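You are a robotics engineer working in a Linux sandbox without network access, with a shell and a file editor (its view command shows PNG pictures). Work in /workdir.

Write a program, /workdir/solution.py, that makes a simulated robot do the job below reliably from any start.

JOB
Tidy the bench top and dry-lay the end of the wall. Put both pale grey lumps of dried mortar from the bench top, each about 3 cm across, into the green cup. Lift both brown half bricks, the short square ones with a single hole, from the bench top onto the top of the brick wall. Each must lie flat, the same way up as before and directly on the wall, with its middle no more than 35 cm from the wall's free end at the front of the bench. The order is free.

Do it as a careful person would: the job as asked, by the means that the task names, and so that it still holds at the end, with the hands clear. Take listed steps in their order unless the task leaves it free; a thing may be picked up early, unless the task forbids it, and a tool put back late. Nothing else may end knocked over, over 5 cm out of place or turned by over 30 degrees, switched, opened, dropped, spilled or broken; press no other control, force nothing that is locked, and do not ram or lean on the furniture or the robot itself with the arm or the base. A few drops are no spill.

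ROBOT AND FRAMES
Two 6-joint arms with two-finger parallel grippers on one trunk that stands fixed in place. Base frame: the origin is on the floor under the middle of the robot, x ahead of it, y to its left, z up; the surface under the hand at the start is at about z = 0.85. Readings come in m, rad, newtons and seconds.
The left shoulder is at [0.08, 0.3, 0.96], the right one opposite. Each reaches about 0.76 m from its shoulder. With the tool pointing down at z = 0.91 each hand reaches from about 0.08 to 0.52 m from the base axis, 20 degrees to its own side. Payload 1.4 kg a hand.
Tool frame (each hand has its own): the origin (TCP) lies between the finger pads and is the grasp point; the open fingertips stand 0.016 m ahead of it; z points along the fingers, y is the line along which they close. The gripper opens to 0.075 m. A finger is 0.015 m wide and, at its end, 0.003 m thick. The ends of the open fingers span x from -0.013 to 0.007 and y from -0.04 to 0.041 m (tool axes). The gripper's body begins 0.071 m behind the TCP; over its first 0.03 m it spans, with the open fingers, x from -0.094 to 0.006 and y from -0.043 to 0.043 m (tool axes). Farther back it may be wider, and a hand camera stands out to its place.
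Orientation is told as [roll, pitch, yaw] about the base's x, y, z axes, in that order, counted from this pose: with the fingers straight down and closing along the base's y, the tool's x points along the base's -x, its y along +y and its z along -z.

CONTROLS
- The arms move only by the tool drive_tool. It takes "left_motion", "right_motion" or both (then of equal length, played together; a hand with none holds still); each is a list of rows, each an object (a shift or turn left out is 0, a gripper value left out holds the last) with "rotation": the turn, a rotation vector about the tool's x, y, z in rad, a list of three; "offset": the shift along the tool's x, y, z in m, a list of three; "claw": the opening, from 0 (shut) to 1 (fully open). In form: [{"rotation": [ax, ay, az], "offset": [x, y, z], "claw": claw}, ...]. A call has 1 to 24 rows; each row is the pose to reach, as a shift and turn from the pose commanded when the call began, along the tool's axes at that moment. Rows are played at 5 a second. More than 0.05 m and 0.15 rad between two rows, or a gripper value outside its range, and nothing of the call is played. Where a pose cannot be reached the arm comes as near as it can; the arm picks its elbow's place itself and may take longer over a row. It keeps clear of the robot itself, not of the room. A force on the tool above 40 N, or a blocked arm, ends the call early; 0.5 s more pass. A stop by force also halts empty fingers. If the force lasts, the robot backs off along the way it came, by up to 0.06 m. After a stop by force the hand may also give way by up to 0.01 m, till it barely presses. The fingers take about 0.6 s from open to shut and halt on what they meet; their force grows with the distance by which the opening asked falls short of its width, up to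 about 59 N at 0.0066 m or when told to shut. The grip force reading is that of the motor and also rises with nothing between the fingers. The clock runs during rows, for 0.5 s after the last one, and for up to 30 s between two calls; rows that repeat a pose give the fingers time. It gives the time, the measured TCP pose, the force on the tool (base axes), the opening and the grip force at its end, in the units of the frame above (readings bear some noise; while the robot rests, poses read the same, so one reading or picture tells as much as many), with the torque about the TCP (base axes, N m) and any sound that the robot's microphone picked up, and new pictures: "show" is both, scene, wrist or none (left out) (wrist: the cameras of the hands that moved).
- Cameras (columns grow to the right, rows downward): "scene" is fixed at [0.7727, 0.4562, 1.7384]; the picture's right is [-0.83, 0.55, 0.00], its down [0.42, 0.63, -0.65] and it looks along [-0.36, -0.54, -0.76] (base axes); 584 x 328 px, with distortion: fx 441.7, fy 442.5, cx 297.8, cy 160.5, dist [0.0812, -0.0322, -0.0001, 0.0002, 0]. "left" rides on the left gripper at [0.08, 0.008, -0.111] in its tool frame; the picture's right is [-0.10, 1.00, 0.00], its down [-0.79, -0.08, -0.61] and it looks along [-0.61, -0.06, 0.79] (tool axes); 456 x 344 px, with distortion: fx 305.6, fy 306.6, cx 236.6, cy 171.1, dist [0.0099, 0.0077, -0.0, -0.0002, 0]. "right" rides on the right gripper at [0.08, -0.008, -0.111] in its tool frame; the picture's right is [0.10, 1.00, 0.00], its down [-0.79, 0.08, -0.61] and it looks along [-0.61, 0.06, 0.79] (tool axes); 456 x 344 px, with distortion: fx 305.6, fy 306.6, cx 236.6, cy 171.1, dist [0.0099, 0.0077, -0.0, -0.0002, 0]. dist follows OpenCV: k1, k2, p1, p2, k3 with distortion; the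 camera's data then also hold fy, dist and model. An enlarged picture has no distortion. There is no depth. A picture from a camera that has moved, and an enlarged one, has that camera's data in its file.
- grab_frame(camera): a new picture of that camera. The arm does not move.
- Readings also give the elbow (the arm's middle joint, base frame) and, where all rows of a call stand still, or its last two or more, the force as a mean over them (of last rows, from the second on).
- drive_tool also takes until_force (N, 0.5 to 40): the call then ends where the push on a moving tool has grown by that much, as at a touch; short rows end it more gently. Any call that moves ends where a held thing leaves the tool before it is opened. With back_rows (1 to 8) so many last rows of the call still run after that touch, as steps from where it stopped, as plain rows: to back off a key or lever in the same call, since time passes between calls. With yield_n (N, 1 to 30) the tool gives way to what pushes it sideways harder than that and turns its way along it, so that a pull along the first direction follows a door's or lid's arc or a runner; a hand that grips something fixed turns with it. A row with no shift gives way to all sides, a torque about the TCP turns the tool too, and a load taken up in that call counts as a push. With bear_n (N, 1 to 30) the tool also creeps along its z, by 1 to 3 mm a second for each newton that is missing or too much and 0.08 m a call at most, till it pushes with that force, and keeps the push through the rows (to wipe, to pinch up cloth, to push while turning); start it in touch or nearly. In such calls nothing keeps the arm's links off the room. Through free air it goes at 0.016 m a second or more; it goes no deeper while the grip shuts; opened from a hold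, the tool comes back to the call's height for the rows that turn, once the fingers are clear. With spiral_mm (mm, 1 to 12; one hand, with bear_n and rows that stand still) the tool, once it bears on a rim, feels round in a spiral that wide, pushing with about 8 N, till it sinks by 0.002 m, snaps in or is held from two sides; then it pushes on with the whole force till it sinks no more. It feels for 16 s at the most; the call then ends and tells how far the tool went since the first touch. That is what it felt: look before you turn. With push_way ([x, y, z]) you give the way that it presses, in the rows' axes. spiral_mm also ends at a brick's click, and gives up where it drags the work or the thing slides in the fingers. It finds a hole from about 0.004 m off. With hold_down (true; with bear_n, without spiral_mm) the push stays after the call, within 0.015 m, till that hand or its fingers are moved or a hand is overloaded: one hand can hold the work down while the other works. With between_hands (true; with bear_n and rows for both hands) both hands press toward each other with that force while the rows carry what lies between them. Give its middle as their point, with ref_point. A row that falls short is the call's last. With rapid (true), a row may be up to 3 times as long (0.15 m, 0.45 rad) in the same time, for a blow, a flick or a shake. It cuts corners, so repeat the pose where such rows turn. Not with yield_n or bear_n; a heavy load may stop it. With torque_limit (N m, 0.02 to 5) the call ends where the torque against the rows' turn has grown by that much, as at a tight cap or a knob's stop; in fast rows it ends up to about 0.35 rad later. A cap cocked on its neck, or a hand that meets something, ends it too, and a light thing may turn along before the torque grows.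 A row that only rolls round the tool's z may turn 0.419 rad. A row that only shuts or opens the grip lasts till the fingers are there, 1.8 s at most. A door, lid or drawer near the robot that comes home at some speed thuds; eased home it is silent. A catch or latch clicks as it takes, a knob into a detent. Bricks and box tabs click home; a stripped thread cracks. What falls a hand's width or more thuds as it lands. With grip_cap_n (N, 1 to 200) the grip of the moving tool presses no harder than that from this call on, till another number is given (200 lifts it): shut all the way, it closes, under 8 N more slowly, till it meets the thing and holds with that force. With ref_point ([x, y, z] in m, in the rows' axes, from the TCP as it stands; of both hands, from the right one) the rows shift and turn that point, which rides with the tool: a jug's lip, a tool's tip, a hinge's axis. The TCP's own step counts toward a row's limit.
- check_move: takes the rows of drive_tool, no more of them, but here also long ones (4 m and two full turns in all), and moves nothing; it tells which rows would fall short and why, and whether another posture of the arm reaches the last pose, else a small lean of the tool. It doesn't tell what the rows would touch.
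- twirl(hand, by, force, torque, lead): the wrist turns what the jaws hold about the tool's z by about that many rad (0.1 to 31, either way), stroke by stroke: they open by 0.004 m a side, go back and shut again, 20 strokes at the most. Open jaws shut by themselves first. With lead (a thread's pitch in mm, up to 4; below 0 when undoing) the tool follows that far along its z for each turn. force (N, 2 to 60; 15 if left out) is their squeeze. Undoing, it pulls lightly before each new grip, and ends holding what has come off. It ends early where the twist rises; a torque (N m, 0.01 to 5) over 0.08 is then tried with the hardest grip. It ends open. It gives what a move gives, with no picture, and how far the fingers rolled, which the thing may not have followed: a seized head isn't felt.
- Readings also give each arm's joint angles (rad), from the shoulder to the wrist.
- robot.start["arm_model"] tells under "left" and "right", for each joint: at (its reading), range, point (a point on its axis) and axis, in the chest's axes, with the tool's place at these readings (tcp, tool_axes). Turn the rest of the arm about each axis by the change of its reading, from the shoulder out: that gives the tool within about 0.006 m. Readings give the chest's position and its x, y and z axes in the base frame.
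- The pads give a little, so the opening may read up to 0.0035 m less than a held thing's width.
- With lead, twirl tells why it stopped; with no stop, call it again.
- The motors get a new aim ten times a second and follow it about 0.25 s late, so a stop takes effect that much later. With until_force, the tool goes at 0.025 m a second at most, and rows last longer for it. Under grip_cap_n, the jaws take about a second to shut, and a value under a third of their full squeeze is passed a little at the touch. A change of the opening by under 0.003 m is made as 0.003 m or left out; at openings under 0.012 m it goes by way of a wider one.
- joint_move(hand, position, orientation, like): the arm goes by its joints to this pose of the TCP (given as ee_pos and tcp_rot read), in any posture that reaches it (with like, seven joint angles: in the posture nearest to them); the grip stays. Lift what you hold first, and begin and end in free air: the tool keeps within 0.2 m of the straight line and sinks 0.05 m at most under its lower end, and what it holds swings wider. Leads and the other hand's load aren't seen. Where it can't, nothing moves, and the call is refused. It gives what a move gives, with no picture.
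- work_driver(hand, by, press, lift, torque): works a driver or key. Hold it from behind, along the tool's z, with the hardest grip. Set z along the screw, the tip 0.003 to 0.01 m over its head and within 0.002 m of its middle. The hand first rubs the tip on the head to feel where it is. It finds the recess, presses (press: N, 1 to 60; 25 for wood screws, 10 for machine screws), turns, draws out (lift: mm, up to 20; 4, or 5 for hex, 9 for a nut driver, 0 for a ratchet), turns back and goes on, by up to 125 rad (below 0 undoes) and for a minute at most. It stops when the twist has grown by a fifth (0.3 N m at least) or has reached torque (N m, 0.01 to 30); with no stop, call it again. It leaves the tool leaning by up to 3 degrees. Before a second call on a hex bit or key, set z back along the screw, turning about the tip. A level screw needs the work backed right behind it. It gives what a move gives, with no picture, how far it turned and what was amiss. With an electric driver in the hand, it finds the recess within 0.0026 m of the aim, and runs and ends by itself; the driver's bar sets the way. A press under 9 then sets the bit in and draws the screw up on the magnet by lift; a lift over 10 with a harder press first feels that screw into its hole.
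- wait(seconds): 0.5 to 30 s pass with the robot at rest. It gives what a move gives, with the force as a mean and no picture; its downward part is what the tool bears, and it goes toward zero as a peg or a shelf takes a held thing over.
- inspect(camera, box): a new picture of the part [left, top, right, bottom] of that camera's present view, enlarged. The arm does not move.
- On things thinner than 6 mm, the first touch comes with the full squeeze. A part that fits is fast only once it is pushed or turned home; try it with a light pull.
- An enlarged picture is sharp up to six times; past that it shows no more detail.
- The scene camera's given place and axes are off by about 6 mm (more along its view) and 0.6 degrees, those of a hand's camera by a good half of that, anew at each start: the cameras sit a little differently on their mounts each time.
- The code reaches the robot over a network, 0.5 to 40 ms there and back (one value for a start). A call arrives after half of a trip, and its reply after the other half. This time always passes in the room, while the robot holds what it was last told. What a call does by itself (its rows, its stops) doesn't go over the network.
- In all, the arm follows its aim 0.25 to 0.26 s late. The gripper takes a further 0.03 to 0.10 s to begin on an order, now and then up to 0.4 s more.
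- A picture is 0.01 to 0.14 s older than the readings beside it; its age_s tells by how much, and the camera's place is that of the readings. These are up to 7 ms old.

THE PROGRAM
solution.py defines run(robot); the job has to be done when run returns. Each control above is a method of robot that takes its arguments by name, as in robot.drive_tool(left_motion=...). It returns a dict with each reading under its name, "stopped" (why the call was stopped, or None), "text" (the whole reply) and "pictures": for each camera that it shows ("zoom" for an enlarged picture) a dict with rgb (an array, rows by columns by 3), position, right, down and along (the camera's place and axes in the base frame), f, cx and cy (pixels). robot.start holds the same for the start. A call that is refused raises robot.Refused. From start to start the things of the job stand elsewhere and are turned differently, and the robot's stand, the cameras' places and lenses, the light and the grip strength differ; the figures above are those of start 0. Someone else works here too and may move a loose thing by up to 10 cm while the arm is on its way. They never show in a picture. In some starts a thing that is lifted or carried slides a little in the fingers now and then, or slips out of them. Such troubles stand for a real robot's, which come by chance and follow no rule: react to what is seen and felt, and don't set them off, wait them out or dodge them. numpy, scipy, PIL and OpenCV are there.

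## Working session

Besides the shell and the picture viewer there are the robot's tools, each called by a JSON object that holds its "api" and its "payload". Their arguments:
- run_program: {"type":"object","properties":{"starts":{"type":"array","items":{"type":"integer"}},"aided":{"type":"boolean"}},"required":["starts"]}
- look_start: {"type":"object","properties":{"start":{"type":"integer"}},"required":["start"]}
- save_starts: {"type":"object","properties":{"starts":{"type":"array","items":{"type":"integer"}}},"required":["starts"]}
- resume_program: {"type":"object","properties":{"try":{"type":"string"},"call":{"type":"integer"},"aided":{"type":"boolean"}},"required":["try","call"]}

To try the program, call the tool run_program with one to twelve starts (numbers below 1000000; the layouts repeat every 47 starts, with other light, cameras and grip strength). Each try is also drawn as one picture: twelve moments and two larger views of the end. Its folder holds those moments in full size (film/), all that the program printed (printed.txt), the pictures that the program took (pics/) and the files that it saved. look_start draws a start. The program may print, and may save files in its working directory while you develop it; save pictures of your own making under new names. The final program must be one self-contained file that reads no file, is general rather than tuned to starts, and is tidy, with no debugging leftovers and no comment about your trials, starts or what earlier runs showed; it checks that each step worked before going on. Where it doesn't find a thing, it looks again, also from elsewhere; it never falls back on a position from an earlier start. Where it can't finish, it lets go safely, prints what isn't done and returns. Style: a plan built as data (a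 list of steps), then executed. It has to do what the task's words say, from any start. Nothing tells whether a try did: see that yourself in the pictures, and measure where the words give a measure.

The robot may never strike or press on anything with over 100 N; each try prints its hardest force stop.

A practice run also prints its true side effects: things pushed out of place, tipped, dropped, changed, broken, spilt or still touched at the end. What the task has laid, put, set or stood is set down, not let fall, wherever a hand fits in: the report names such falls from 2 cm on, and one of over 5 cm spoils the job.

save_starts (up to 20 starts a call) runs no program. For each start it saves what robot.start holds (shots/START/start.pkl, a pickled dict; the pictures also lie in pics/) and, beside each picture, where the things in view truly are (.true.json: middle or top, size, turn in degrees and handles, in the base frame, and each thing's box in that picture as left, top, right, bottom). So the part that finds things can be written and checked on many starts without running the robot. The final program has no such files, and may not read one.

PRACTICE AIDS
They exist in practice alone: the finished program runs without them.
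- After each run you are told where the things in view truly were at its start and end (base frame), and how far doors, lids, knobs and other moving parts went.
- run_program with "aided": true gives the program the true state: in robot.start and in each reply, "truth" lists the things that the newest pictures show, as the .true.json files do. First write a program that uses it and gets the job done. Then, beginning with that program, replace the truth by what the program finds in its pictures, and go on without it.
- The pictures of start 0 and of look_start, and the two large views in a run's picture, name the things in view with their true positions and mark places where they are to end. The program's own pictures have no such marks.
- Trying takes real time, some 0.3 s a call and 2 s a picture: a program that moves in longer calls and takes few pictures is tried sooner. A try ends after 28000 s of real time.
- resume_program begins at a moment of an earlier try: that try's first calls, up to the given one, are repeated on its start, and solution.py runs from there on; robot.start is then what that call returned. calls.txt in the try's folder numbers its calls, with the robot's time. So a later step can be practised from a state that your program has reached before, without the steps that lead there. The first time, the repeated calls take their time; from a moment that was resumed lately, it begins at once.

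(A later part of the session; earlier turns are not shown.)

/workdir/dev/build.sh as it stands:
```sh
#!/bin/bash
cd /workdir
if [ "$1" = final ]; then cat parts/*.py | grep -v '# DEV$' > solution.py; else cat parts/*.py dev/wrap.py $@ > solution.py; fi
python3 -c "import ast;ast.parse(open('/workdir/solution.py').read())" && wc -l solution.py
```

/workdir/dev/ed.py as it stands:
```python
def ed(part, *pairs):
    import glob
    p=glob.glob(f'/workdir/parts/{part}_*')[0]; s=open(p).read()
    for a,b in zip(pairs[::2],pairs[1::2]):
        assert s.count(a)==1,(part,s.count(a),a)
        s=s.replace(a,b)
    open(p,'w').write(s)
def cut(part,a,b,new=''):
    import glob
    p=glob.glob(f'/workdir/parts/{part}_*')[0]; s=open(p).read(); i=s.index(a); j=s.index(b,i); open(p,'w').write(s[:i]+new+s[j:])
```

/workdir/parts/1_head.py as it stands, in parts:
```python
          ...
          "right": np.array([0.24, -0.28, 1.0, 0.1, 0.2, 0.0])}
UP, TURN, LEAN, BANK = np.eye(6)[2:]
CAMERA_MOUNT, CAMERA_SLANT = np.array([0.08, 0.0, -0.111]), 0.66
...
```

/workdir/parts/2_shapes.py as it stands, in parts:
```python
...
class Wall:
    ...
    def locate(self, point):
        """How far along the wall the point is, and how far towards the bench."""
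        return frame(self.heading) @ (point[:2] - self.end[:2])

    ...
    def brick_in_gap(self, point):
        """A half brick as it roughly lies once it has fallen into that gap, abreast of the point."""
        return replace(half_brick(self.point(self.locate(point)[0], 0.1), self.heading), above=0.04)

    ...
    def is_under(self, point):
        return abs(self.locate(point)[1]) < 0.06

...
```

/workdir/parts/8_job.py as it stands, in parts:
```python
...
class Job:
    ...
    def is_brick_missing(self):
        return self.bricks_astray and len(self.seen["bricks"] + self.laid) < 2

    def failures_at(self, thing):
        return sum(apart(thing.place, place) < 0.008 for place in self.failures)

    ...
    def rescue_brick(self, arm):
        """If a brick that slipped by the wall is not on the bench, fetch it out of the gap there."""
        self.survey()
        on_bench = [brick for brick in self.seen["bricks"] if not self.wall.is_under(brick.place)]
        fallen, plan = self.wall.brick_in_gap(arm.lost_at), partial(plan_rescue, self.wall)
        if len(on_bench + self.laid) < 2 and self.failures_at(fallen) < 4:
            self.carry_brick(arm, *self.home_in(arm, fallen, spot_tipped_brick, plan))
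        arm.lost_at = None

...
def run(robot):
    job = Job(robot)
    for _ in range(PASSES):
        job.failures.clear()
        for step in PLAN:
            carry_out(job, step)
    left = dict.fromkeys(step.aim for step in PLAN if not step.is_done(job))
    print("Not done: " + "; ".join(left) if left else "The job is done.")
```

```bash
cd /workdir; cat parts/5_view.py parts/6_find.py; cat dev/wrap.py dev/exp_drop.py dev/nt.sh; ls runs | tail -8
```

```text
# ---------------------------------------------------------------- cameras

class View:
    """A picture together with the geometry of the camera that took it."""

    def __init__(self, picture):
        self.rgb = np.asarray(picture["rgb"], np.float32)
        self.size = np.array(self.rgb.shape[1::-1])
        self.eye = np.array(picture["position"])
        self.axes = np.array([picture["right"], picture["down"], picture["along"]])
        self.focal = np.array([picture["f"], picture.get("fy", picture["f"])])
        self.centre = np.array([picture["cx"], picture["cy"]])
        self.k1, self.k2 = picture.get("dist", (0.0, 0.0))[:2]

    @cached_property
    def tones(self):
        """Logarithms of brightness, of red against blue (warmth) and of green against both."""
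        red, green, blue = cv2.split(np.log(cv2.GaussianBlur(self.rgb, (0, 0), 0.8) + 6))
        return np.dstack([(red + green + blue) / 3, red - blue, green - (red + blue) / 2])

    @cached_property
    def bench_tone(self):
        """The tones of the bench top and the bricks: the warmer part of what is in view."""
        _, tones, seen = self.from_above(BENCH_Z, cell=0.006)
        tones = tones[seen & (tones[..., LIGHT] > np.median(self.tones[..., LIGHT]) - 0.2)]
        if len(tones) < 10:
            tones = self.tones.reshape(-1, 3)
        return np.median(tones[tones[:, WARMTH] >= np.percentile(tones[:, WARMTH], 85) - 0.15], 0)

    def tones_at(self, points):
        return sample(self.tones, self.pixels(points))

    def from_above(self, z, cell=CELL):
        """The work area at one level: the cells' places, their tones and which are in view."""
        grid = np.stack(np.meshgrid(*(np.arange(*span, cell) for span in WORK_AREA.T)), axis=-1)
        pixels = self.pixels(at_level(grid, z))
        return grid, sample(self.tones, pixels), self.shows(pixels)

    def turned(self, turn, pivot):
        """The same picture, supposing that the camera had been turned about the pivot."""
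        view = copy(self)
        view.eye, view.axes = pivot + turn.apply(self.eye - pivot), turn.apply(self.axes)
        return view

    def aim_error(self, seen, actual):
        """The turn about the camera that takes a point from where it is seen to where it is."""
        return Rotation.align_vectors(actual - self.eye, seen - self.eye)[0]

    def bulge(self, xy):
        r2 = np.minimum((xy**2).sum(axis=-1, keepdims=True), 1.5)
        return 1 + self.k1 * r2 + self.k2 * r2**2

    def pixels(self, points):
        local = (points - self.eye) @ self.axes.T
        xy = local[..., :2] / np.maximum(local[..., 2:], 1e-3)
        return xy * self.bulge(xy) * self.focal + self.centre

    def rays(self, pixels):
        xy = seen = (np.asarray(pixels, float) - self.centre) / self.focal
        for _ in range(4):
            xy = seen / self.bulge(xy)
        return xy @ self.axes[:2] + self.axes[2]

    def on_level(self, pixels, z):
        rays = self.rays(pixels)
        return self.eye + rays * (z - self.eye[2]) / np.minimum(rays[..., 2:], -1e-3)

    def shows(self, pixels, border=1):
        return ((pixels >= border) & (pixels < self.size - 1 - border)).all(axis=-1)

    def in_line(self, point, z):
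        """The place at that level which is seen in line with the point."""
        return self.on_level(self.pixels(point), z)

    def pixels_per_metre(self, point):
        return self.focal[0] / max((point - self.eye) @ self.axes[2], 1e-3)


def sample(image, pixels):
    if image.ndim == 3:
        return np.stack([sample(image[..., c], pixels) for c in range(image.shape[2])], axis=-1)
    return map_coordinates(image, [pixels[..., 1], pixels[..., 0]], order=1, mode="nearest")


def fingertip_fit(view, place, axes, opening):
    """For each possible error in a hand camera's place, how well the dark fingertips bear it out."""
    edges = [((0.006, 0.0015, 0.016), (0.6, 0, 0.8))] * 6
    for back in np.linspace(0.001, 0.016, 6):
        edges += [((0.006, 0.003 + 0.15 * back, 0.016 - back), (0, 1.4, 0)),
                  ((0.006 - back / 2, 0, 0.016), (0, -1, 0))]
    points, outward = np.array(edges).swapaxes(0, 1)
    probes = points + [0, opening / 2, 0] + np.multiply.outer([0.0008, -0.0008], outward)
    probes = np.hstack([probes, probes * [1, -1, 1]])
    pixels = view.pixels(place + (probes - MOUNT_ERRORS[:, None, None]) @ axes.T)
    outside, inside = np.exp(sample(view.tones[..., LIGHT], pixels)).swapaxes(0, 1)
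    return np.clip(np.tanh((outside - inside) / 60).mean(axis=1) - 0.33, 0, None)


def scene_mosaic(robot):
    """The scene camera's view of the work area, put together from enlarged pictures."""
    scene = View(robot.start["pictures"]["scene"])
    grid = np.stack(np.meshgrid(*np.linspace(*WORK_AREA, 25).T), axis=-1).reshape(-1, 2)
    needed = scene.pixels(at_level(grid, BENCH_Z + 0.04))
    needed = needed[scene.shows(needed)]
    middle = np.r_[WORK_AREA.mean(axis=0), BENCH_Z]
    zoom = np.clip(720 / scene.pixels_per_metre(middle), 1.9, 4)
    tile = scene.size / zoom
    low = np.clip(needed.min(axis=0) - 8, 0, scene.size - tile)
    high = np.clip(needed.max(axis=0) + 8, low + tile, scene.size)
    counts = np.ceil((high - low - tile) / (tile - 4) - 1e-6).astype(int) + 1
    canvas = np.zeros((*np.ceil((high - low) * zoom).astype(int)[::-1], 3), np.float32)
    focal, centre = scene.focal[0] * zoom, (scene.centre - low) * zoom
    for corner in product(*(np.linspace(*span) for span in zip(low, high - tile, counts))):
        if ((needed >= corner) & (needed <= corner + tile)).all(axis=1).any():
            box = np.r_[corner, corner + tile].round().astype(int).tolist()
            part = View(robot.inspect(camera="scene", box=box)["pictures"]["zoom"])
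            plain = scene.rgb[box[1]:box[3], box[0]:box[2]]
            shrunk = cv2.resize(part.rgb, plain.shape[1::-1], interpolation=cv2.INTER_AREA)
            exposure = np.median((plain + 1) / (shrunk + 1), axis=(0, 1))
            scale = focal / part.focal
            warp = np.c_[np.diag(scale), centre - scale * part.centre]
            cv2.warpAffine(part.rgb * exposure, warp, canvas.shape[1::-1], canvas,
                           borderMode=cv2.BORDER_TRANSPARENT)
    right, down, along = scene.axes
    return View({"rgb": canvas, "position": scene.eye, "right": right, "down": down,
                 "along": along, "f": focal, "cx": centre[0], "cy": centre[1]})


# ---------------------------------------------------------------- finding things

def peaks(grid, response, floor, spacing, most=40):
    """The places of a map's local maxima, the strongest first."""
    found = (response > floor) & (response == maximum_filter(response, int(spacing / CELL)))
    return grid[found][np.argsort(-response[found])][:most]


def shifted(image, offset):
    """The map's values at that offset (m) from each cell."""
    warp = np.c_[np.eye(2), -np.asarray(offset) / CELL]
    return cv2.warpAffine(np.float32(image), warp, image.shape[::-1],
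                          borderMode=cv2.BORDER_REPLICATE)


def find_pits(view, z):
    """Dark spots the size of a brick's hole, with a lighter face all round them."""
    grid, tones, seen = view.from_above(z)
    light = np.where(seen, tones[..., LIGHT], 0).astype(np.float32)
    face = cv2.GaussianBlur(light, (0, 0), 1.0)
    ring = np.sort([shifted(face, 0.027 * way) for way in AROUND[::3]], axis=0)
    depth = ring[2] - cv2.GaussianBlur(light, (0, 0), 0.007 / CELL)
    return at_level(peaks(grid, depth * seen, 0.3, 0.06), z)


def brown_share(view, pit):
    """How much of the face round the pit is as warm in colour as a brick."""
    face = view.tones_at(pit + at_level(0.032 * AROUND, 0))
    return np.mean(face[:, WARMTH] > view.bench_tone[WARMTH] - 0.1)


def measure_hole(view, pit):
    """A round hole's middle at the pit's level, and its apparent size against the true one."""
    middle, radii = pit[:2], np.arange(0.008, 0.029, 0.0004)
    for _ in range(2):
        spokes = at_level(middle + AROUND[:, None] * radii[:, None], pit[2])
        rise = np.gradient(np.exp(view.tones_at(spokes)[..., LIGHT]), axis=1)
        weight = np.clip(rise - 0.6 * rise.max(axis=1, keepdims=True), 1e-9, None)
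        edge = middle + AROUND * (weight @ radii / weight.sum(axis=1))[:, None]
        keep = np.ones(len(edge), bool)
        for slack in (0.15, 0.1, 0.06):
            centre, sizes, angle = cv2.fitEllipse(np.float32(1000 * (edge[keep] - pit[:2])))
            if not 10 < min(sizes) <= max(sizes) < 100:
                return None
            middle = pit[:2] + np.array(centre) / 1000
            radius = unit(np.radians([angle, angle + 90])) * np.array(sizes)[:, None] / 2000
            keep = abs(length((edge - middle) @ np.linalg.inv(radius)) - 1) < slack
            if keep.mean() < 0.75:
                return None
    across = unit(bearing(middle - view.eye[:2]) + np.pi / 2)
    scale = 2 * length(radius @ across) / HOLE_WIDTH
    is_round = 0.78 < scale < 1.25 and max(sizes) < 1.4 * min(sizes)
    return (np.r_[middle, pit[2]], scale) if is_round else None


def brick_outline(view, hole):
    """The yaw at which a half brick's edges fit best round the hole, and how clear they are."""
    angles = np.radians(np.arange(360))
    out, along = (at_level(unit(angles + turn), 0)[:, None] for turn in (0, np.pi / 2))
    halves = BRICK_HALF + np.linspace(-0.003, 0.003, 4)
    edges = hole + np.multiply.outer(halves, out) + along * np.linspace(-0.04, 0.04, 24)[:, None]

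    def contrast(points):
        step = view.tones_at(points - 0.002 * out) - view.tones_at(points + 0.002 * out)
        step = np.clip(step, -0.3, 0.3) * view.shows(view.pixels(points), 4)[..., None]
        return length(step.mean(axis=-2))

    facing = out[:, 0] @ (view.eye - hole) > BRICK_HALF
    score = (contrast(edges) + 0.5 * facing * contrast(edges - [0, 0, BRICK_HEIGHT])).max(axis=0)
    score = gaussian_filter1d(score.reshape(4, 90).sum(axis=0), 2, mode="wrap")
    return angles[score.argmax()], score.max() - np.median(score)


def find_bricks(view, z, by_size=False):
    """The half bricks whose tops are near the level: brown, square, with a lone round hole.

    With by_size, a hole's apparent size tells its distance, which suits a near camera.
    A grazing view shows too little of the bench for colours to be judged.
    """
    holes = list(filter(None, (measure_hole(view, pit) for pit in find_pits(view, z))))
    bricks, is_grazing = [], view.eye[2] < z + 0.075
    for hole, scale in holes:
        is_lone = sum(length(other - hole) < 0.072 for other, _ in holes) == 1
        fits = by_size or abs(scale - 1) < 0.045
        is_brown = is_grazing or brown_share(view, hole) > 0.6
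        if is_lone and fits and is_brown and in_work_area(hole, 0.055):
            hole = view.eye + (hole - view.eye) / (scale if by_size else 1)
            yaw, clarity = brick_outline(view, hole)
            if clarity > 0.15:
                bricks.append(half_brick(hole, yaw))
    return bricks


def find_blocks(view):
    """The grey blocks, which are only in the way: a piece for each pair of holes."""
    pits = [pit for pit in find_pits(view, BRICK_TOP) if brown_share(view, pit) < 0.25
            and np.median(view.tones_at(pit + at_level(0.03 * AROUND, 0))[:, LIGHT])
            > view.bench_tone[LIGHT] - 0.9]
    blocks = []
    for a, b in combinations(pits, 2):
        if 0.044 < length(a - b) < 0.068:
            crust = 0.0 if measure_hole(view, a) or measure_hole(view, b) else 0.009
            blocks.append(Thing((a + b) / 2 + [0, 0, 2 * crust], bearing(b - a),
                                (0.07 + crust, BRICK_HALF + crust)))
    return blocks


def lit_brick(view):
    """A picture that is brightest where a brick faces up."""
    warmth = np.minimum(view.tones[..., WARMTH], view.bench_tone[WARMTH] + 0.1)
    return view.tones[..., LIGHT] + 1.5 * warmth


def find_wall(view):
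    """The wall, from its top: a lit, warm band, a brick wide, that stops short at the front."""
    grid, _, seen = view.from_above(WALL_TOP)
    image, borders = sample(lit_brick(view), view.pixels(at_level(grid, WALL_TOP))), []
    for side, (along, cells) in product((-1, 1), ((0.14, 140), (0.025, 20))):
        step = shifted(image, (0, -0.007 * side)) - shifted(image, (0, 0.007 * side))
        step = cv2.blur(np.clip(step, -0.3, 0.3) * seen, (cells, 1))
        borders.append(shifted(step, (along, side * BRICK_HALF)))
    margins = np.minimum(*(shifted(cv2.blur(image, (1, 8)), (0, y)) for y in (-0.031, 0.031)))
    beyond = np.max([shifted(margins, (-gap, 0)) for gap in (0.005, 0.015, 0.025, 0.035)], axis=0)
    step = shifted(margins, (0.005, 0)) - beyond
    borders.append(np.minimum(step, 0.3) * shifted(seen, (-0.025, 0)))
    warmth = cv2.blur(view.tones_at(at_level(grid, WALL_TOP))[..., WARMTH], (140, 36))
    is_warm = shifted(warmth, (0.14, 0)) > view.bench_tone[WARMTH] - 0.15
    score = (np.min(borders, axis=0) + 0.1 * np.mean(borders, axis=0)) * is_warm
    for end in at_level(peaks(grid, score, 0.18, 0.03, most=1), WALL_TOP):
        return fit_wall(view, Wall(end, 0.0), [0.015, 0.015, 0.0001, 0.1, 0.0001])
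    return None


def fit_wall(view, wall, leeway):
    """The wall fitted to its edges, within a leeway in x, y, z, heading and slope."""
    image = lit_brick(view)
    border = [(x, side * BRICK_HALF, 0, 0, -side, 0)
              for side in (-1, 1) for x in np.linspace(0, 0.28, 28)]
    border += [(0, y, 0, 1, 0, 0) for y in np.linspace(-0.04, 0.04, 20)]
    if wall.locate(view.eye)[0] < -0.05:
        # The end face is in view, and its upright rear edge tells the end from a joint.
        border += [(0, -BRICK_HALF, -z, 0, 1, 0) for z in np.linspace(0.003, 0.08, 32)]
    outline, inward = np.hsplit(np.array(border), 2)
    insets = np.outer([1, -1], [0.0015, 0.004, 0.012, 0.022])
    probes = (outline + np.multiply.outer(insets, inward)).reshape(-1, 3)

    def misfit(guesses):
        turns = Rotation.from_euler("ZY", guesses[3:].T).as_matrix()
        points = guesses[:3].T[:, None] + probes @ turns.swapaxes(1, 2)
        inner, outer = np.hsplit(sample(image, view.pixels(points)), 2)
        return -np.tanh(3 * (inner - outer)).mean(axis=1)

    bounds = np.r_[wall.end, wall.heading, 0][:, None] + np.outer(leeway, [-1, 1])
    fit = differential_evolution(misfit, bounds, strategy="randtobest1bin", popsize=40, maxiter=60,
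                                 tol=0.002, seed=0, polish=False, vectorized=True, updating="deferred")
    note("wall fit", fit.x, fit.fun, fit.nit)  # DEV
    end = view.in_line(fit.x[:3], WALL_TOP)
    return Wall(end, fit.x[3]) if fit.fun < -0.4 else None


def find_cups(view, by_size=False):
    """The green cup, if it is in view, from a cone fitted to its outline."""
    green = (view.tones[..., GREEN] > view.bench_tone[GREEN] + 0.17).astype(np.uint8)
    green = cv2.morphologyEx(green, cv2.MORPH_OPEN, np.ones((5, 5), np.uint8))
    blobs, _ = cv2.findContours(green, cv2.RETR_EXTERNAL, cv2.CHAIN_APPROX_NONE)
    levels = np.linspace(-CUP_HEIGHT, 0, 30)
    radii = np.linspace(CUP_FOOT_RADIUS, CUP_RIM_RADIUS, 30)
    upright = np.array([BENCH_Z + CUP_HEIGHT, 0, 0])
    trust = np.array([0.4, 0.04, 0.04]) * (1 if by_size else 100)

    def gaps(guess, rays):
        tilt = Rotation.from_rotvec([*guess[3:], 0]).as_matrix()
        eye, ways = (view.eye - guess[:3]) @ tilt, rays @ tilt
        hits = eye[:2] + (ways[:, :2] / ways[:, 2:])[:, None] * (levels - eye[2])[:, None]
        return np.r_[(length(hits) - radii).min(axis=1), trust * (guess[2:] - upright)]

    for blob in sorted(blobs, key=cv2.contourArea, reverse=True)[:3]:
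        first = view.on_level(blob[:, 0].mean(axis=0), BENCH_Z + CUP_HEIGHT / 2)
        area = cv2.contourArea(blob) / view.pixels_per_metre(first)**2
        hull = cv2.convexHull(blob)
        edge = np.array([pixel for pixel in blob[::2, 0].astype(float)
                         if cv2.pointPolygonTest(hull, pixel, True) < 2 and view.shows(pixel, 3)])
        if 0.003 < area < 0.03 and in_work_area(first) and len(edge) > 20:
            fit = least_squares(gaps, np.r_[first[:2], upright], args=[view.rays(edge)],
                                loss="soft_l1", f_scale=0.001, x_scale=[1, 1, 1, 10, 10])
            DEBUG.append((fit.x, np.median(abs(fit.fun)), np.median(fit.fun), area))  # DEV
            if np.median(abs(fit.fun)) < 0.004 and abs(fit.x[2] - upright[0]) < 0.035:
                return [Thing(fit.x[:3], radius=CUP_RIM_RADIUS)]
    return []


def best_loop(gain):
    """For each spoke the index of its radius on the closed, smooth loop with the most gain."""
    spokes, count = gain.shape
    jump = -0.004 * np.subtract.outer(np.arange(count), np.arange(count))**2
    total, came_from = np.zeros(count), []
    for row in np.tile(gain, (3, 1)):
        came_from.append((total + jump).argmax(axis=1))
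        total = (total + jump).max(axis=1) + row
    path = [total.argmax()]
    for sources in came_from[:0:-1]:
        path.append(sources[path[-1]])
    return np.array(path[::-1][spokes:2 * spokes])


def long_axis(moments, sight):
    """The yaw of a flattish lump's long axis, from the moments of its outline as seen aslant."""
    steep, flat = -sight[2], 0.22 * (1 - sight[2]**2)
    along = (moments["mu02"] - flat * moments["mu20"]) / (steep**2 + flat)
    return bearing(sight) - np.arctan2(2 * moments["mu11"] / steep, along - moments["mu20"]) / 2


def measure_lump(view, point, shaded=False):
    """Outline the grey spot at the point; gives it as a lump, and how like one it is.

    Unlike a stain, a lump has a sharp outline and, out of the shade, a lit top and a dark foot.
    """
    sight = (point - view.eye) / length(point - view.eye)
    across = np.cross(sight, UP[:3]) / length(sight[:2])
    plane = np.array([across, np.cross(across, sight)])
    radii, shift = np.arange(0, 0.032, 0.0007), np.zeros(2)
    for _ in range(3):
        spokes = point + (shift + AROUND[:, None] * radii[:, None]) @ plane
        light, warmth, _ = np.moveaxis(view.tones_at(spokes) - view.bench_tone, -1, 0)
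        lighter, warmer = (np.roll(tone, -2, 1) - np.roll(tone, 2, 1) for tone in (light, warmth))
        edge = np.minimum(abs(lighter), 0.25) + 1.5 * np.clip(warmer, -0.05, 0.2)
        ground = min(np.percentile(warmth[:, 28:36], 60), 0)
        border = 0.4 * ground + 0.6 * np.median(warmth[:, 3:10])
        grey = np.cumsum(np.clip(border - warmth, -0.1, 0.03), axis=1)
        loop = best_loop(edge + 0.3 * grey - 9 * ((radii < 0.005) | (radii > 0.024)))
        outline = shift + AROUND * radii[loop, None]
        moments = cv2.moments(np.float32(1000 * outline))
        shift = np.array([moments["m10"], moments["m01"]]) / moments["m00"] / 1000
    depth = loop[:, None] - np.arange(len(radii))
    inside, ring = (depth > 1) & (radii > 0.002), (depth < -5) & (depth > -12)
    top = np.percentile(light[inside], 90)
    foot = np.median(np.where(abs(depth - 1) <= 3, light, np.inf)[AROUND[:, 1] < -0.5].min(axis=1))
    size = 2 * np.sqrt(moments["m00"] / np.pi) / 1000
    signs = {"in view": 9.0 * view.shows(view.pixels(point + outline @ plane)).all(),
             "size": min((size - 0.006) / 0.011, (0.044 - size) / 0.014),
             "sharp": np.percentile(edge[depth == 0], 25) / 0.3,
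             "greyer than its ground": (np.median(warmth[ring]) - np.median(warmth[inside])) / 0.13}
    if not shaded:
        signs |= {"bright": (top + 0.5) / 0.6,
                  "paler than its ground": (top - np.percentile(light[ring], 75)) / 0.28,
                  "relief": (top - foot) / 0.6,
                  "dark foot": (np.median(light[ring]) - foot + 0.2) / 0.35,
                  "not on a wooden handle": (0.33 - np.percentile(warmth[ring], 92)) / 0.2}
    DEBUG.append((point, signs, point + outline @ plane))  # DEV
    middle = view.in_line(point + shift @ plane, point[2] - LUMP_RISE + size / 3)
    lump = Thing(at_level(middle[:2], point[2]), long_axis(moments, sight),
                 radius=np.ptp(outline[:, 0]) / 2, above=LUMP_RISE)
    return lump, min(signs.values())


def stand_out(image, radius):
    """By how much each cell of a map exceeds what mostly lies round it."""
    soft = cv2.GaussianBlur(image, (0, 0), 0.005 / CELL)
    return soft - np.sort([shifted(soft, radius * way) for way in AROUND[::4]], axis=0)[8]


def find_lumps(view, z=LUMP_Z, enough=0.56):
    """The lumps that lie in the light, the likeliest first."""
    grid, tones, seen = view.from_above(z)
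    warmth = tones[..., WARMTH] - view.bench_tone[WARMTH]
    pale = stand_out(tones[..., LIGHT] - np.clip(warmth, -0.3, 0), 0.03)
    grey = cv2.GaussianBlur(warmth, (0, 0), 0.003 / CELL) < -0.15
    spots = at_level(peaks(grid, pale * seen * grey, 0.12, 0.04), z)
    lumps = []
    for lump, likeness in sorted((measure_lump(view, spot) for spot in spots), key=lambda m: -m[1]):
        if likeness > enough and all(apart(lump.place, other.place) > 0.018 for other in lumps):
            lumps.append(lump)
    return lumps


def nearest(things, expected, name, within=0.08):
    close = [thing for thing in things if apart(thing.place, expected.place) < within]
    if not close:
        raise Setback(f"the hand's camera does not show the {name}")
    return min(close, key=lambda thing: apart(thing.place, expected.place))


def spot_brick(view, expected):
    """The half brick in a hand's view, though the hand's height and lean be a little off."""
    leeway = min(0.015, 0.3 * (view.eye[2] - expected.place[2]))
    for tilt in (0.0, -0.06, 0.06):
        tilted = view.turned(Rotation.from_rotvec(tilt * view.axes[0]), expected.place)
        bricks = [brick for rise in (-leeway, 0, leeway)
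                  for brick in find_bricks(tilted, expected.place[2] + rise, by_size=True)
                  if length((brick.place - expected.place) * [1, 1, 2]) < 0.08]
        if bricks:
            break
    first = nearest(bricks, expected, "half brick")
    return min(find_bricks(tilted, first.place[2], by_size=True) + [first],
               key=lambda brick: apart(brick.place, first.place) > 0.02)


def spot_tipped_brick(view, expected):
    """A half brick in the gap beside the wall, at the bank at which its top looks most square."""
    scores = {}
    for bank, rise in product(np.linspace(-1.2, 1.05, 16), (-0.008, 0.008)):
        tipping = replace(expected, bank=bank).tipping
        righted = view.turned(tipping.inv(), expected.place)
        for brick in find_bricks(righted, expected.place[2] + rise, by_size=True):
            hole = expected.place + tipping.apply(brick.place - expected.place)
            clarity = brick_outline(righted, brick.place)[1]
            if length((hole - expected.place) * [1, 2, 2]) < 0.1:
                tipped = replace(expected, place=hole, yaw=least_turn(brick.yaw), bank=bank)
                scores[tipped] = clarity * (1.25 if bank == expected.bank else 1)
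    DEBUG.append(scores)  # DEV
    return nearest(sorted(scores, key=scores.get)[-1:], expected, "tipped half brick", within=0.1)


def spot_lump(view, expected):
    """The lump in a hand's view, where it may well lie in the hand's shade."""
    z = expected.place[2]
    for enough in (0.56, 0.4):
        lumps = find_lumps(view, z, enough)
        if any(apart(lump.place, expected.place) < 0.03 for lump in lumps):
            return nearest(lumps, expected, "lump")
    grid, tones, seen = view.from_above(z)
    grey = stand_out(-tones[..., WARMTH], 0.022) * seen * (apart(grid, expected.place) < 0.03)
    for spot in at_level(peaks(grid, grey, 0.04, 0.04, most=1), z):
        lump, likeness = measure_lump(view, spot, shaded=True)
        lumps += [lump] if likeness > 0.56 else []
    return nearest(lumps, expected, "lump")


def spot_cup(view, expected):
    return nearest(find_cups(view, by_size=True), expected, "cup", within=0.14)




_run, _print, SAID = run, print, []  # DEV
def print(*a, **k):  # DEV
    if k: return _print(*a, **k)  # DEV
    s = " ".join(map(str, a)); note("SAID", s)  # DEV
    s = s.replace("Could not yet ", "").replace(" half brick on the wall", "").replace(" lump into the cup", "").replace("; the commanded pose is now the measured one", "")  # DEV
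    if SAID and SAID[-1][0] == s: SAID[-1][1] += 1  # DEV
    else: SAID.append([s, 1])  # DEV
def run(robot):  # DEV
    np.set_printoptions(suppress=True, linewidth=200)  # DEV
    try:  # DEV
        _run(robot)  # DEV
    finally:  # DEV
        open("notes.txt", "w").write("\n".join(NOTES))  # DEV
        _print("\n".join(s + (f" x{n}" if n > 1 else "") for s, n in SAID))  # DEV


real_carry = Job.carry_brick
def drop_carry(self, arm, brick, route):
    a = ASIDES.pop() if ASIDES else None
    if a is None:
        return real_carry(self, arm, brick, route)
    take, give = route[0], route[-1]
    arm.insert(take)
    arm.take(PINCH_WIDTHS, weight=BRICK_WEIGHT)
    self.bricks_astray += 1
    arm.bear(BRICK_WEIGHT, NO_TRIM)
    arm.move(route[1], step=0.006)
    arm.settle(0.006, rounds=3)
    poses = trace(route[1:-1], 0.003)
    holes = riding(poses, ((brick.place - take[:3]) @ tool_axes(take))[None])[:, 0]
    asides = np.array([self.wall.locate(h)[1] for h in holes])
    k = np.argmax(asides < a)
    arm.move(*poses[k::-6][::-1], step=0.02, trim=NO_TRIM)
    arm.settle(0.003, rounds=3)
    print("drop at", round(a, 3), "along", self.wall.locate(holes[k])[0].round(3))
    with suppress(Setback):
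        arm.let_go(PINCH_OPENING)
    arm.bear(0.0)
    arm.open(0.0); arm.lost_at = arm.place
    raise Setback("dropped")


def _run(robot):
    global ASIDES
    rng = np.random.default_rng(int(np.asarray(robot.start["pictures"]["scene"]["rgb"]).sum()))
    ASIDES = [rng.uniform(0.04, 0.125)] + [None] * int(rng.random() < 0.5)
    Job.carry_brick = drop_carry
    job = Job(robot)
    for step in PLAN[:3] + PLAN[5:]:
        carry_out(job, step)
    print("laid", len(job.laid))
#!/bin/bash
grep -v "^mount" /workdir/runs/$1/notes.txt | sed "s/('mortar dropping', \[[^]]*\]),\? \?//g; s/('mixing cup', \[[^]]*\]),\? \?//g; s/, 'lumps.*//; s/  */ /g" | cut -c1-150
051_start209
051_start212
052_start166
052_start169
052_start170
052_start200
052_start207
052_start212
```

```bash
cd /workdir; dev/nt.sh 052_start207 | grep -v "^ \(right\|left\)" | head -40; echo ------; dev/nt.sh 052_start200 | grep -v "^ left" | sed -n '/drop at/,$p' | head -50
```

```text
===== gauge the wall's end
wall fit [ 0.3261 -0.3543 0.8939 -0.0092 -0. ] -0.8674 20
look [('half brick', [0.505, -0.197, 0.878]), ('half brick', [0.553, -0.037, 0.878])]
wall fit [ 0.314 -0.3886 0.8904 0.0109 -0.0111] -0.592 60
look [('half brick', [0.505, -0.197, 0.878]), ('half brick', [0.553, -0.037, 0.878])]
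wall fit [ 0.3143 -0.3876 0.8931 -0.0074 0.0186] -0.8086 47
===== lay one half brick on the wall
survey {'bricks': [[0.556, -0.029, 0.907], [0.508, -0.189, 0.907]]
look [('half brick', [0.505, -0.197, 0.878]), ('half brick', [0.553, -0.037, 0.878])]
spotted [ 0.5042 -0.1936 0.905 ] 0.2793 mapped [ 0.508 -0.1885 0.907 ]
look [('half brick', [0.505, -0.197, 0.878]), ('half brick', [0.553, -0.037, 0.878])]
spotted [ 0.5052 -0.1942 0.9058] 0.2443 mapped [ 0.508 -0.1885 0.907 ]
look [('half brick', [0.505, -0.197, 0.878]), ('half brick', [0.553, -0.037, 0.878])]
spotted [ 0.5051 -0.1948 0.9054] 0.2618 mapped [ 0.508 -0.1885 0.907 ]
rest 0.0009 took 0.0008 lean 0.4
look [('half brick', [0.488, -0.388, 0.922]), ('half brick', [0.553, -0.037, 0.878])]
confirm [0.1754 0.0028] -0.0018 0.0
===== lay the other half brick on the wall
survey {'bricks': [[0.556, -0.029, 0.907]]
look [('half brick', [0.488, -0.388, 0.922]), ('half brick', [0.553, -0.037, 0.878])]
spotted [ 0.5514 -0.0332 0.9063] 0.4887 mapped [ 0.5561 -0.0295 0.907 ]
look [('half brick', [0.488, -0.388, 0.922]), ('half brick', [0.553, -0.037, 0.878])]
spotted [ 0.5518 -0.0346 0.9079] 0.4712 mapped [ 0.5561 -0.0295 0.907 ]
look [('half brick', [0.488, -0.388, 0.922]), ('half brick', [0.553, -0.037, 0.878])]
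spotted [ 0.5514 -0.0349 0.9076] 0.4887 mapped [ 0.5561 -0.0295 0.907 ]
SAID drop at 0.063 along 0.054
SAID Could not yet lay the other half brick on the wall: dropped
!!!!! dropped
===== lay the other half brick on the wall
survey {'bricks': [[0.38, -0.265, 0.907]]
survey {'bricks': [[0.38, -0.265, 0.907]]
look [('half brick', [0.488, -0.388, 0.922]), ('half brick', [0.374, -0.308, 0.883])]
SAID Could not yet lay the other half brick on the wall: the hand's camera does not show the half brick
!!!!! the hand's camera does not show the half brick
===== lay the other half brick on the wall
survey {'bricks': [[0.38, -0.265, 0.907]]
look [('half brick', [0.488, -0.388, 0.922]), ('half brick', [0.374, -0.308, 0.883])]
SAID Could not yet lay the other half brick on the wall: the hand's camera does not show the half brick
!!!!! the hand's camera does not show the half brick
===== lay the other half brick on the wall
------
SAID drop at 0.092 along 0.169
 right 3 goal [ 0.521 -0.333 0.9781 0.1609 0.4 0. ] miss [ 16. -2. 23. 0. 92. -26.] w 0.0528 F [3.1, -0.6, -0.7] 
 right 8 goal [ 0.521 -0.333 0.9781 0.1609 0.4 0. ] miss [ 5. -1. 5. 2. 19. -11.] w 0.0528 F [4.3, -0.1, 3.4] 
 right 3 goal [ 0.521 -0.333 0.9781 0.1609 0.4 0. ] miss [ 3. -1. 1. 1. 7. -10.] w 0.0 F [1.3, 0.1, 1.5] 
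SAID Could not yet lay one half brick on the wall: dropped
!!!!! dropped
 right 15 goal [ 0.24 -0.28 1. 0.1 0.2 0. ] miss [ 3. -1. 1. 1. 6. 7.] w 0.0 F [1.6, -0.7, 0.9] 
===== lay one half brick on the wall
 right 3 goal [ 0.24 -0.28 1. 0.1 0.2 0. ] miss [ 1. -0. 1. -0. 6. 3.] w 0.0526 F [1.5, -0.2, 1.1] 
survey {'bricks': [[0.574, -0.098, 0.907]]
 right 13 goal [ 0.4643 -0.3461 1. -0.1135 0.15 0. ] miss [-1. 2. 3. 9. 7. 2.] w 0.0526 F [3.1, 0.0, 2.1] 
look [('half brick', [0.488, -0.339, 0.892]), ('half brick', [0.575, -0.091, 0.878])]
SAID Could not yet lay one half brick on the wall: the hand's camera does not show the tipped half brick
!!!!! the hand's camera does not show the tipped half brick
 right 13 goal [ 0.24 -0.28 1. 0.1 0.2 0. ] miss [ 2. 1. 1. -3. 6. 7.] w 0.0526 F [2.5, -0.6, 0.8] 
===== lay one half brick on the wall
 right 3 goal [ 0.24 -0.28 1. 0.1 0.2 0. ] miss [ 2. 1. 1. -1. 6. 7.] w 0.0526 F [1.6, -0.3, 2.4] 
survey {'bricks': [[0.574, -0.098, 0.907]]
 right 14 goal [ 0.4971 -0.3395 1. -0.4635 0.25 0. ] miss [-0. 3. 3. 12. 1. 9.] w 0.0526 F [-7.5, -0.5, -2.7] 
look [('half brick', [0.488, -0.339, 0.892]), ('half brick', [0.575, -0.091, 0.878])]
SAID Could not yet lay one half brick on the wall: the hand's camera does not show the tipped half brick
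!!!!! the hand's camera does not show the tipped half brick
 right 14 goal [ 0.24 -0.28 1. 0.1 0.2 0. ] miss [ 3. -1. 1. -12. 8. -3.] w 0.0526 F [2.1, -1.4, 1.8] 
===== lay one half brick on the wall
 right 3 goal [ 0.24 -0.28 1. 0.1 0.2 0. ] miss [ 3. -1. 1. -10. 8. -4.] w 0.0526 F [2.2, -0.7, 0.7] 
survey {'bricks': [[0.574, -0.098, 0.907]]
 right 14 goal [ 0.485 -0.3623 1. 0.2365 0.2 0. ] miss [ 0. 0. 3. -2. 10. -7.] w 0.0526 F [-6.6, 2.2, -2.4] 
look [('half brick', [0.488, -0.339, 0.892]), ('half brick', [0.575, -0.091, 0.878])]
SAID Could not yet lay one half brick on the wall: the hand's camera does not show the tipped half brick
!!!!! the hand's camera does not show the tipped half brick
 right 14 goal [ 0.24 -0.28 1. 0.1 0.2 0. ] miss [2. 0. 0. 2. 4. 5.] w 0.0526 F [1.3, -0.2, 1.1] 
===== lay one half brick on the wall
 right 3 goal [ 0.24 -0.28 1. 0.1 0.2 0. ] miss [2. 0. 0. 2. 4. 5.] w 0.0526 F [0.8, -0.4, 0.5] 
survey {'bricks': [[0.574, -0.098, 0.907]]
 right 14 goal [ 0.5041 -0.3506 1. -0.1135 0.25 0. ] miss [ 1. 3. 4. 10. 10. 2.] w 0.0526 F [0.4, 0.9, 1.7] 
look [('half brick', [0.488, -0.339, 0.892]), ('half brick', [0.575, -0.091, 0.878])]
SAID Could not yet lay one half brick on the wall: the hand's camera does not show the tipped half brick
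!!!!! the hand's camera does not show the tipped half brick
 right 14 goal [ 0.24 -0.28 1. 0.1 0.2 0. ] miss [2. 1. 0. 1. 8. 5.] w 0.0526 F [2.1, -1.0, 1.1] 
===== lay one half brick on the wall
 right 3 goal [ 0.24 -0.28 1. 0.1 0.2 0. ] miss [2. 1. 0. 1. 8. 5.] w 0.0526 F [2.1, -0.9, 1.3] 
survey {'bricks': [[0.574, -0.098, 0.907]]
survey {'bricks': [[0.574, -0.098, 0.907]]
 right 16 goal [ 0.4995 -0.1272 1. 0.3745 0.35 0. ] miss [ 0. -2. 4. -10. 12. 0.] w 0.0526 F [-6.4, -3.4, -4.2] 
look [('half brick', [0.488, -0.339, 0.892]), ('half brick', [0.575, -0.091, 0.878])]
spotted [ 0.5803 -0.0897 0.9103] 0.2443 mapped [ 0.574 -0.0979 0.907 ]
 right 8 goal [ 0.5588 -0.0642 0.95 0.2443 0.55 0. ] miss [-0. -1. 7. 2. 10. 6.] w 0.0526 F [0.2, -1.0, 1.3] 
 right 2 goal [ 0.5588 -0.0642 0.95 0.2443 0.55 0. ] miss [ 0. -1. -2. -3. 0. 3.] w 0.0526 F [-9.2, -4.0, -3.1] 
look [('half brick', [0.488, -0.339, 0.892]), ('half brick', [0.575, -0.091, 0.878])]
spotted [ 0.5729 -0.0832 0.9126] 0.2269 mapped [ 0.574 -0.0979 0.907 ]
```

```bash
cd /workdir/dev; cat > r.py <<'EOF'
from ed import *
ed(8, '''        on_bench = [brick for brick in self.seen["bricks"] if not self.wall.is_under(brick.place)]
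        fallen, plan = self.wall.brick_in_gap(arm.lost_at), partial(plan_rescue, self.wall)
        if len(on_bench + self.laid) < 2 and self.failures_at(fallen) < 4:
''', '''        self.seen["bricks"] = [brick for brick in self.seen["bricks"]
                               if self.wall.locate(brick.place)[1] > 0.14]
        fallen, plan = self.wall.brick_in_gap(arm.lost_at), partial(plan_rescue, self.wall)
        if self.is_brick_missing() and self.failures_at(fallen) < 4:
''', '''"Not done: " +''', '''"Not done, or not confirmed: " +''')
ed(1, 'UP, TURN, LEAN, BANK = np.eye(6)[2:]', 'UP, TURN, LEAN = np.eye(6)[2:5]')
EOF
python3 r.py; grep -n "BANK" ../parts/*.py; cd ..; dev/build.sh
```

```text
../parts/1_head.py:59:EASY_REACH, FULL_REACH, MOST_BANK_OVER_WALL = 0.4, 0.71, 0.45
../parts/7_plan.py:149:                                min(brick.bank, MOST_BANK_OVER_WALL)]
1554 solution.py
```

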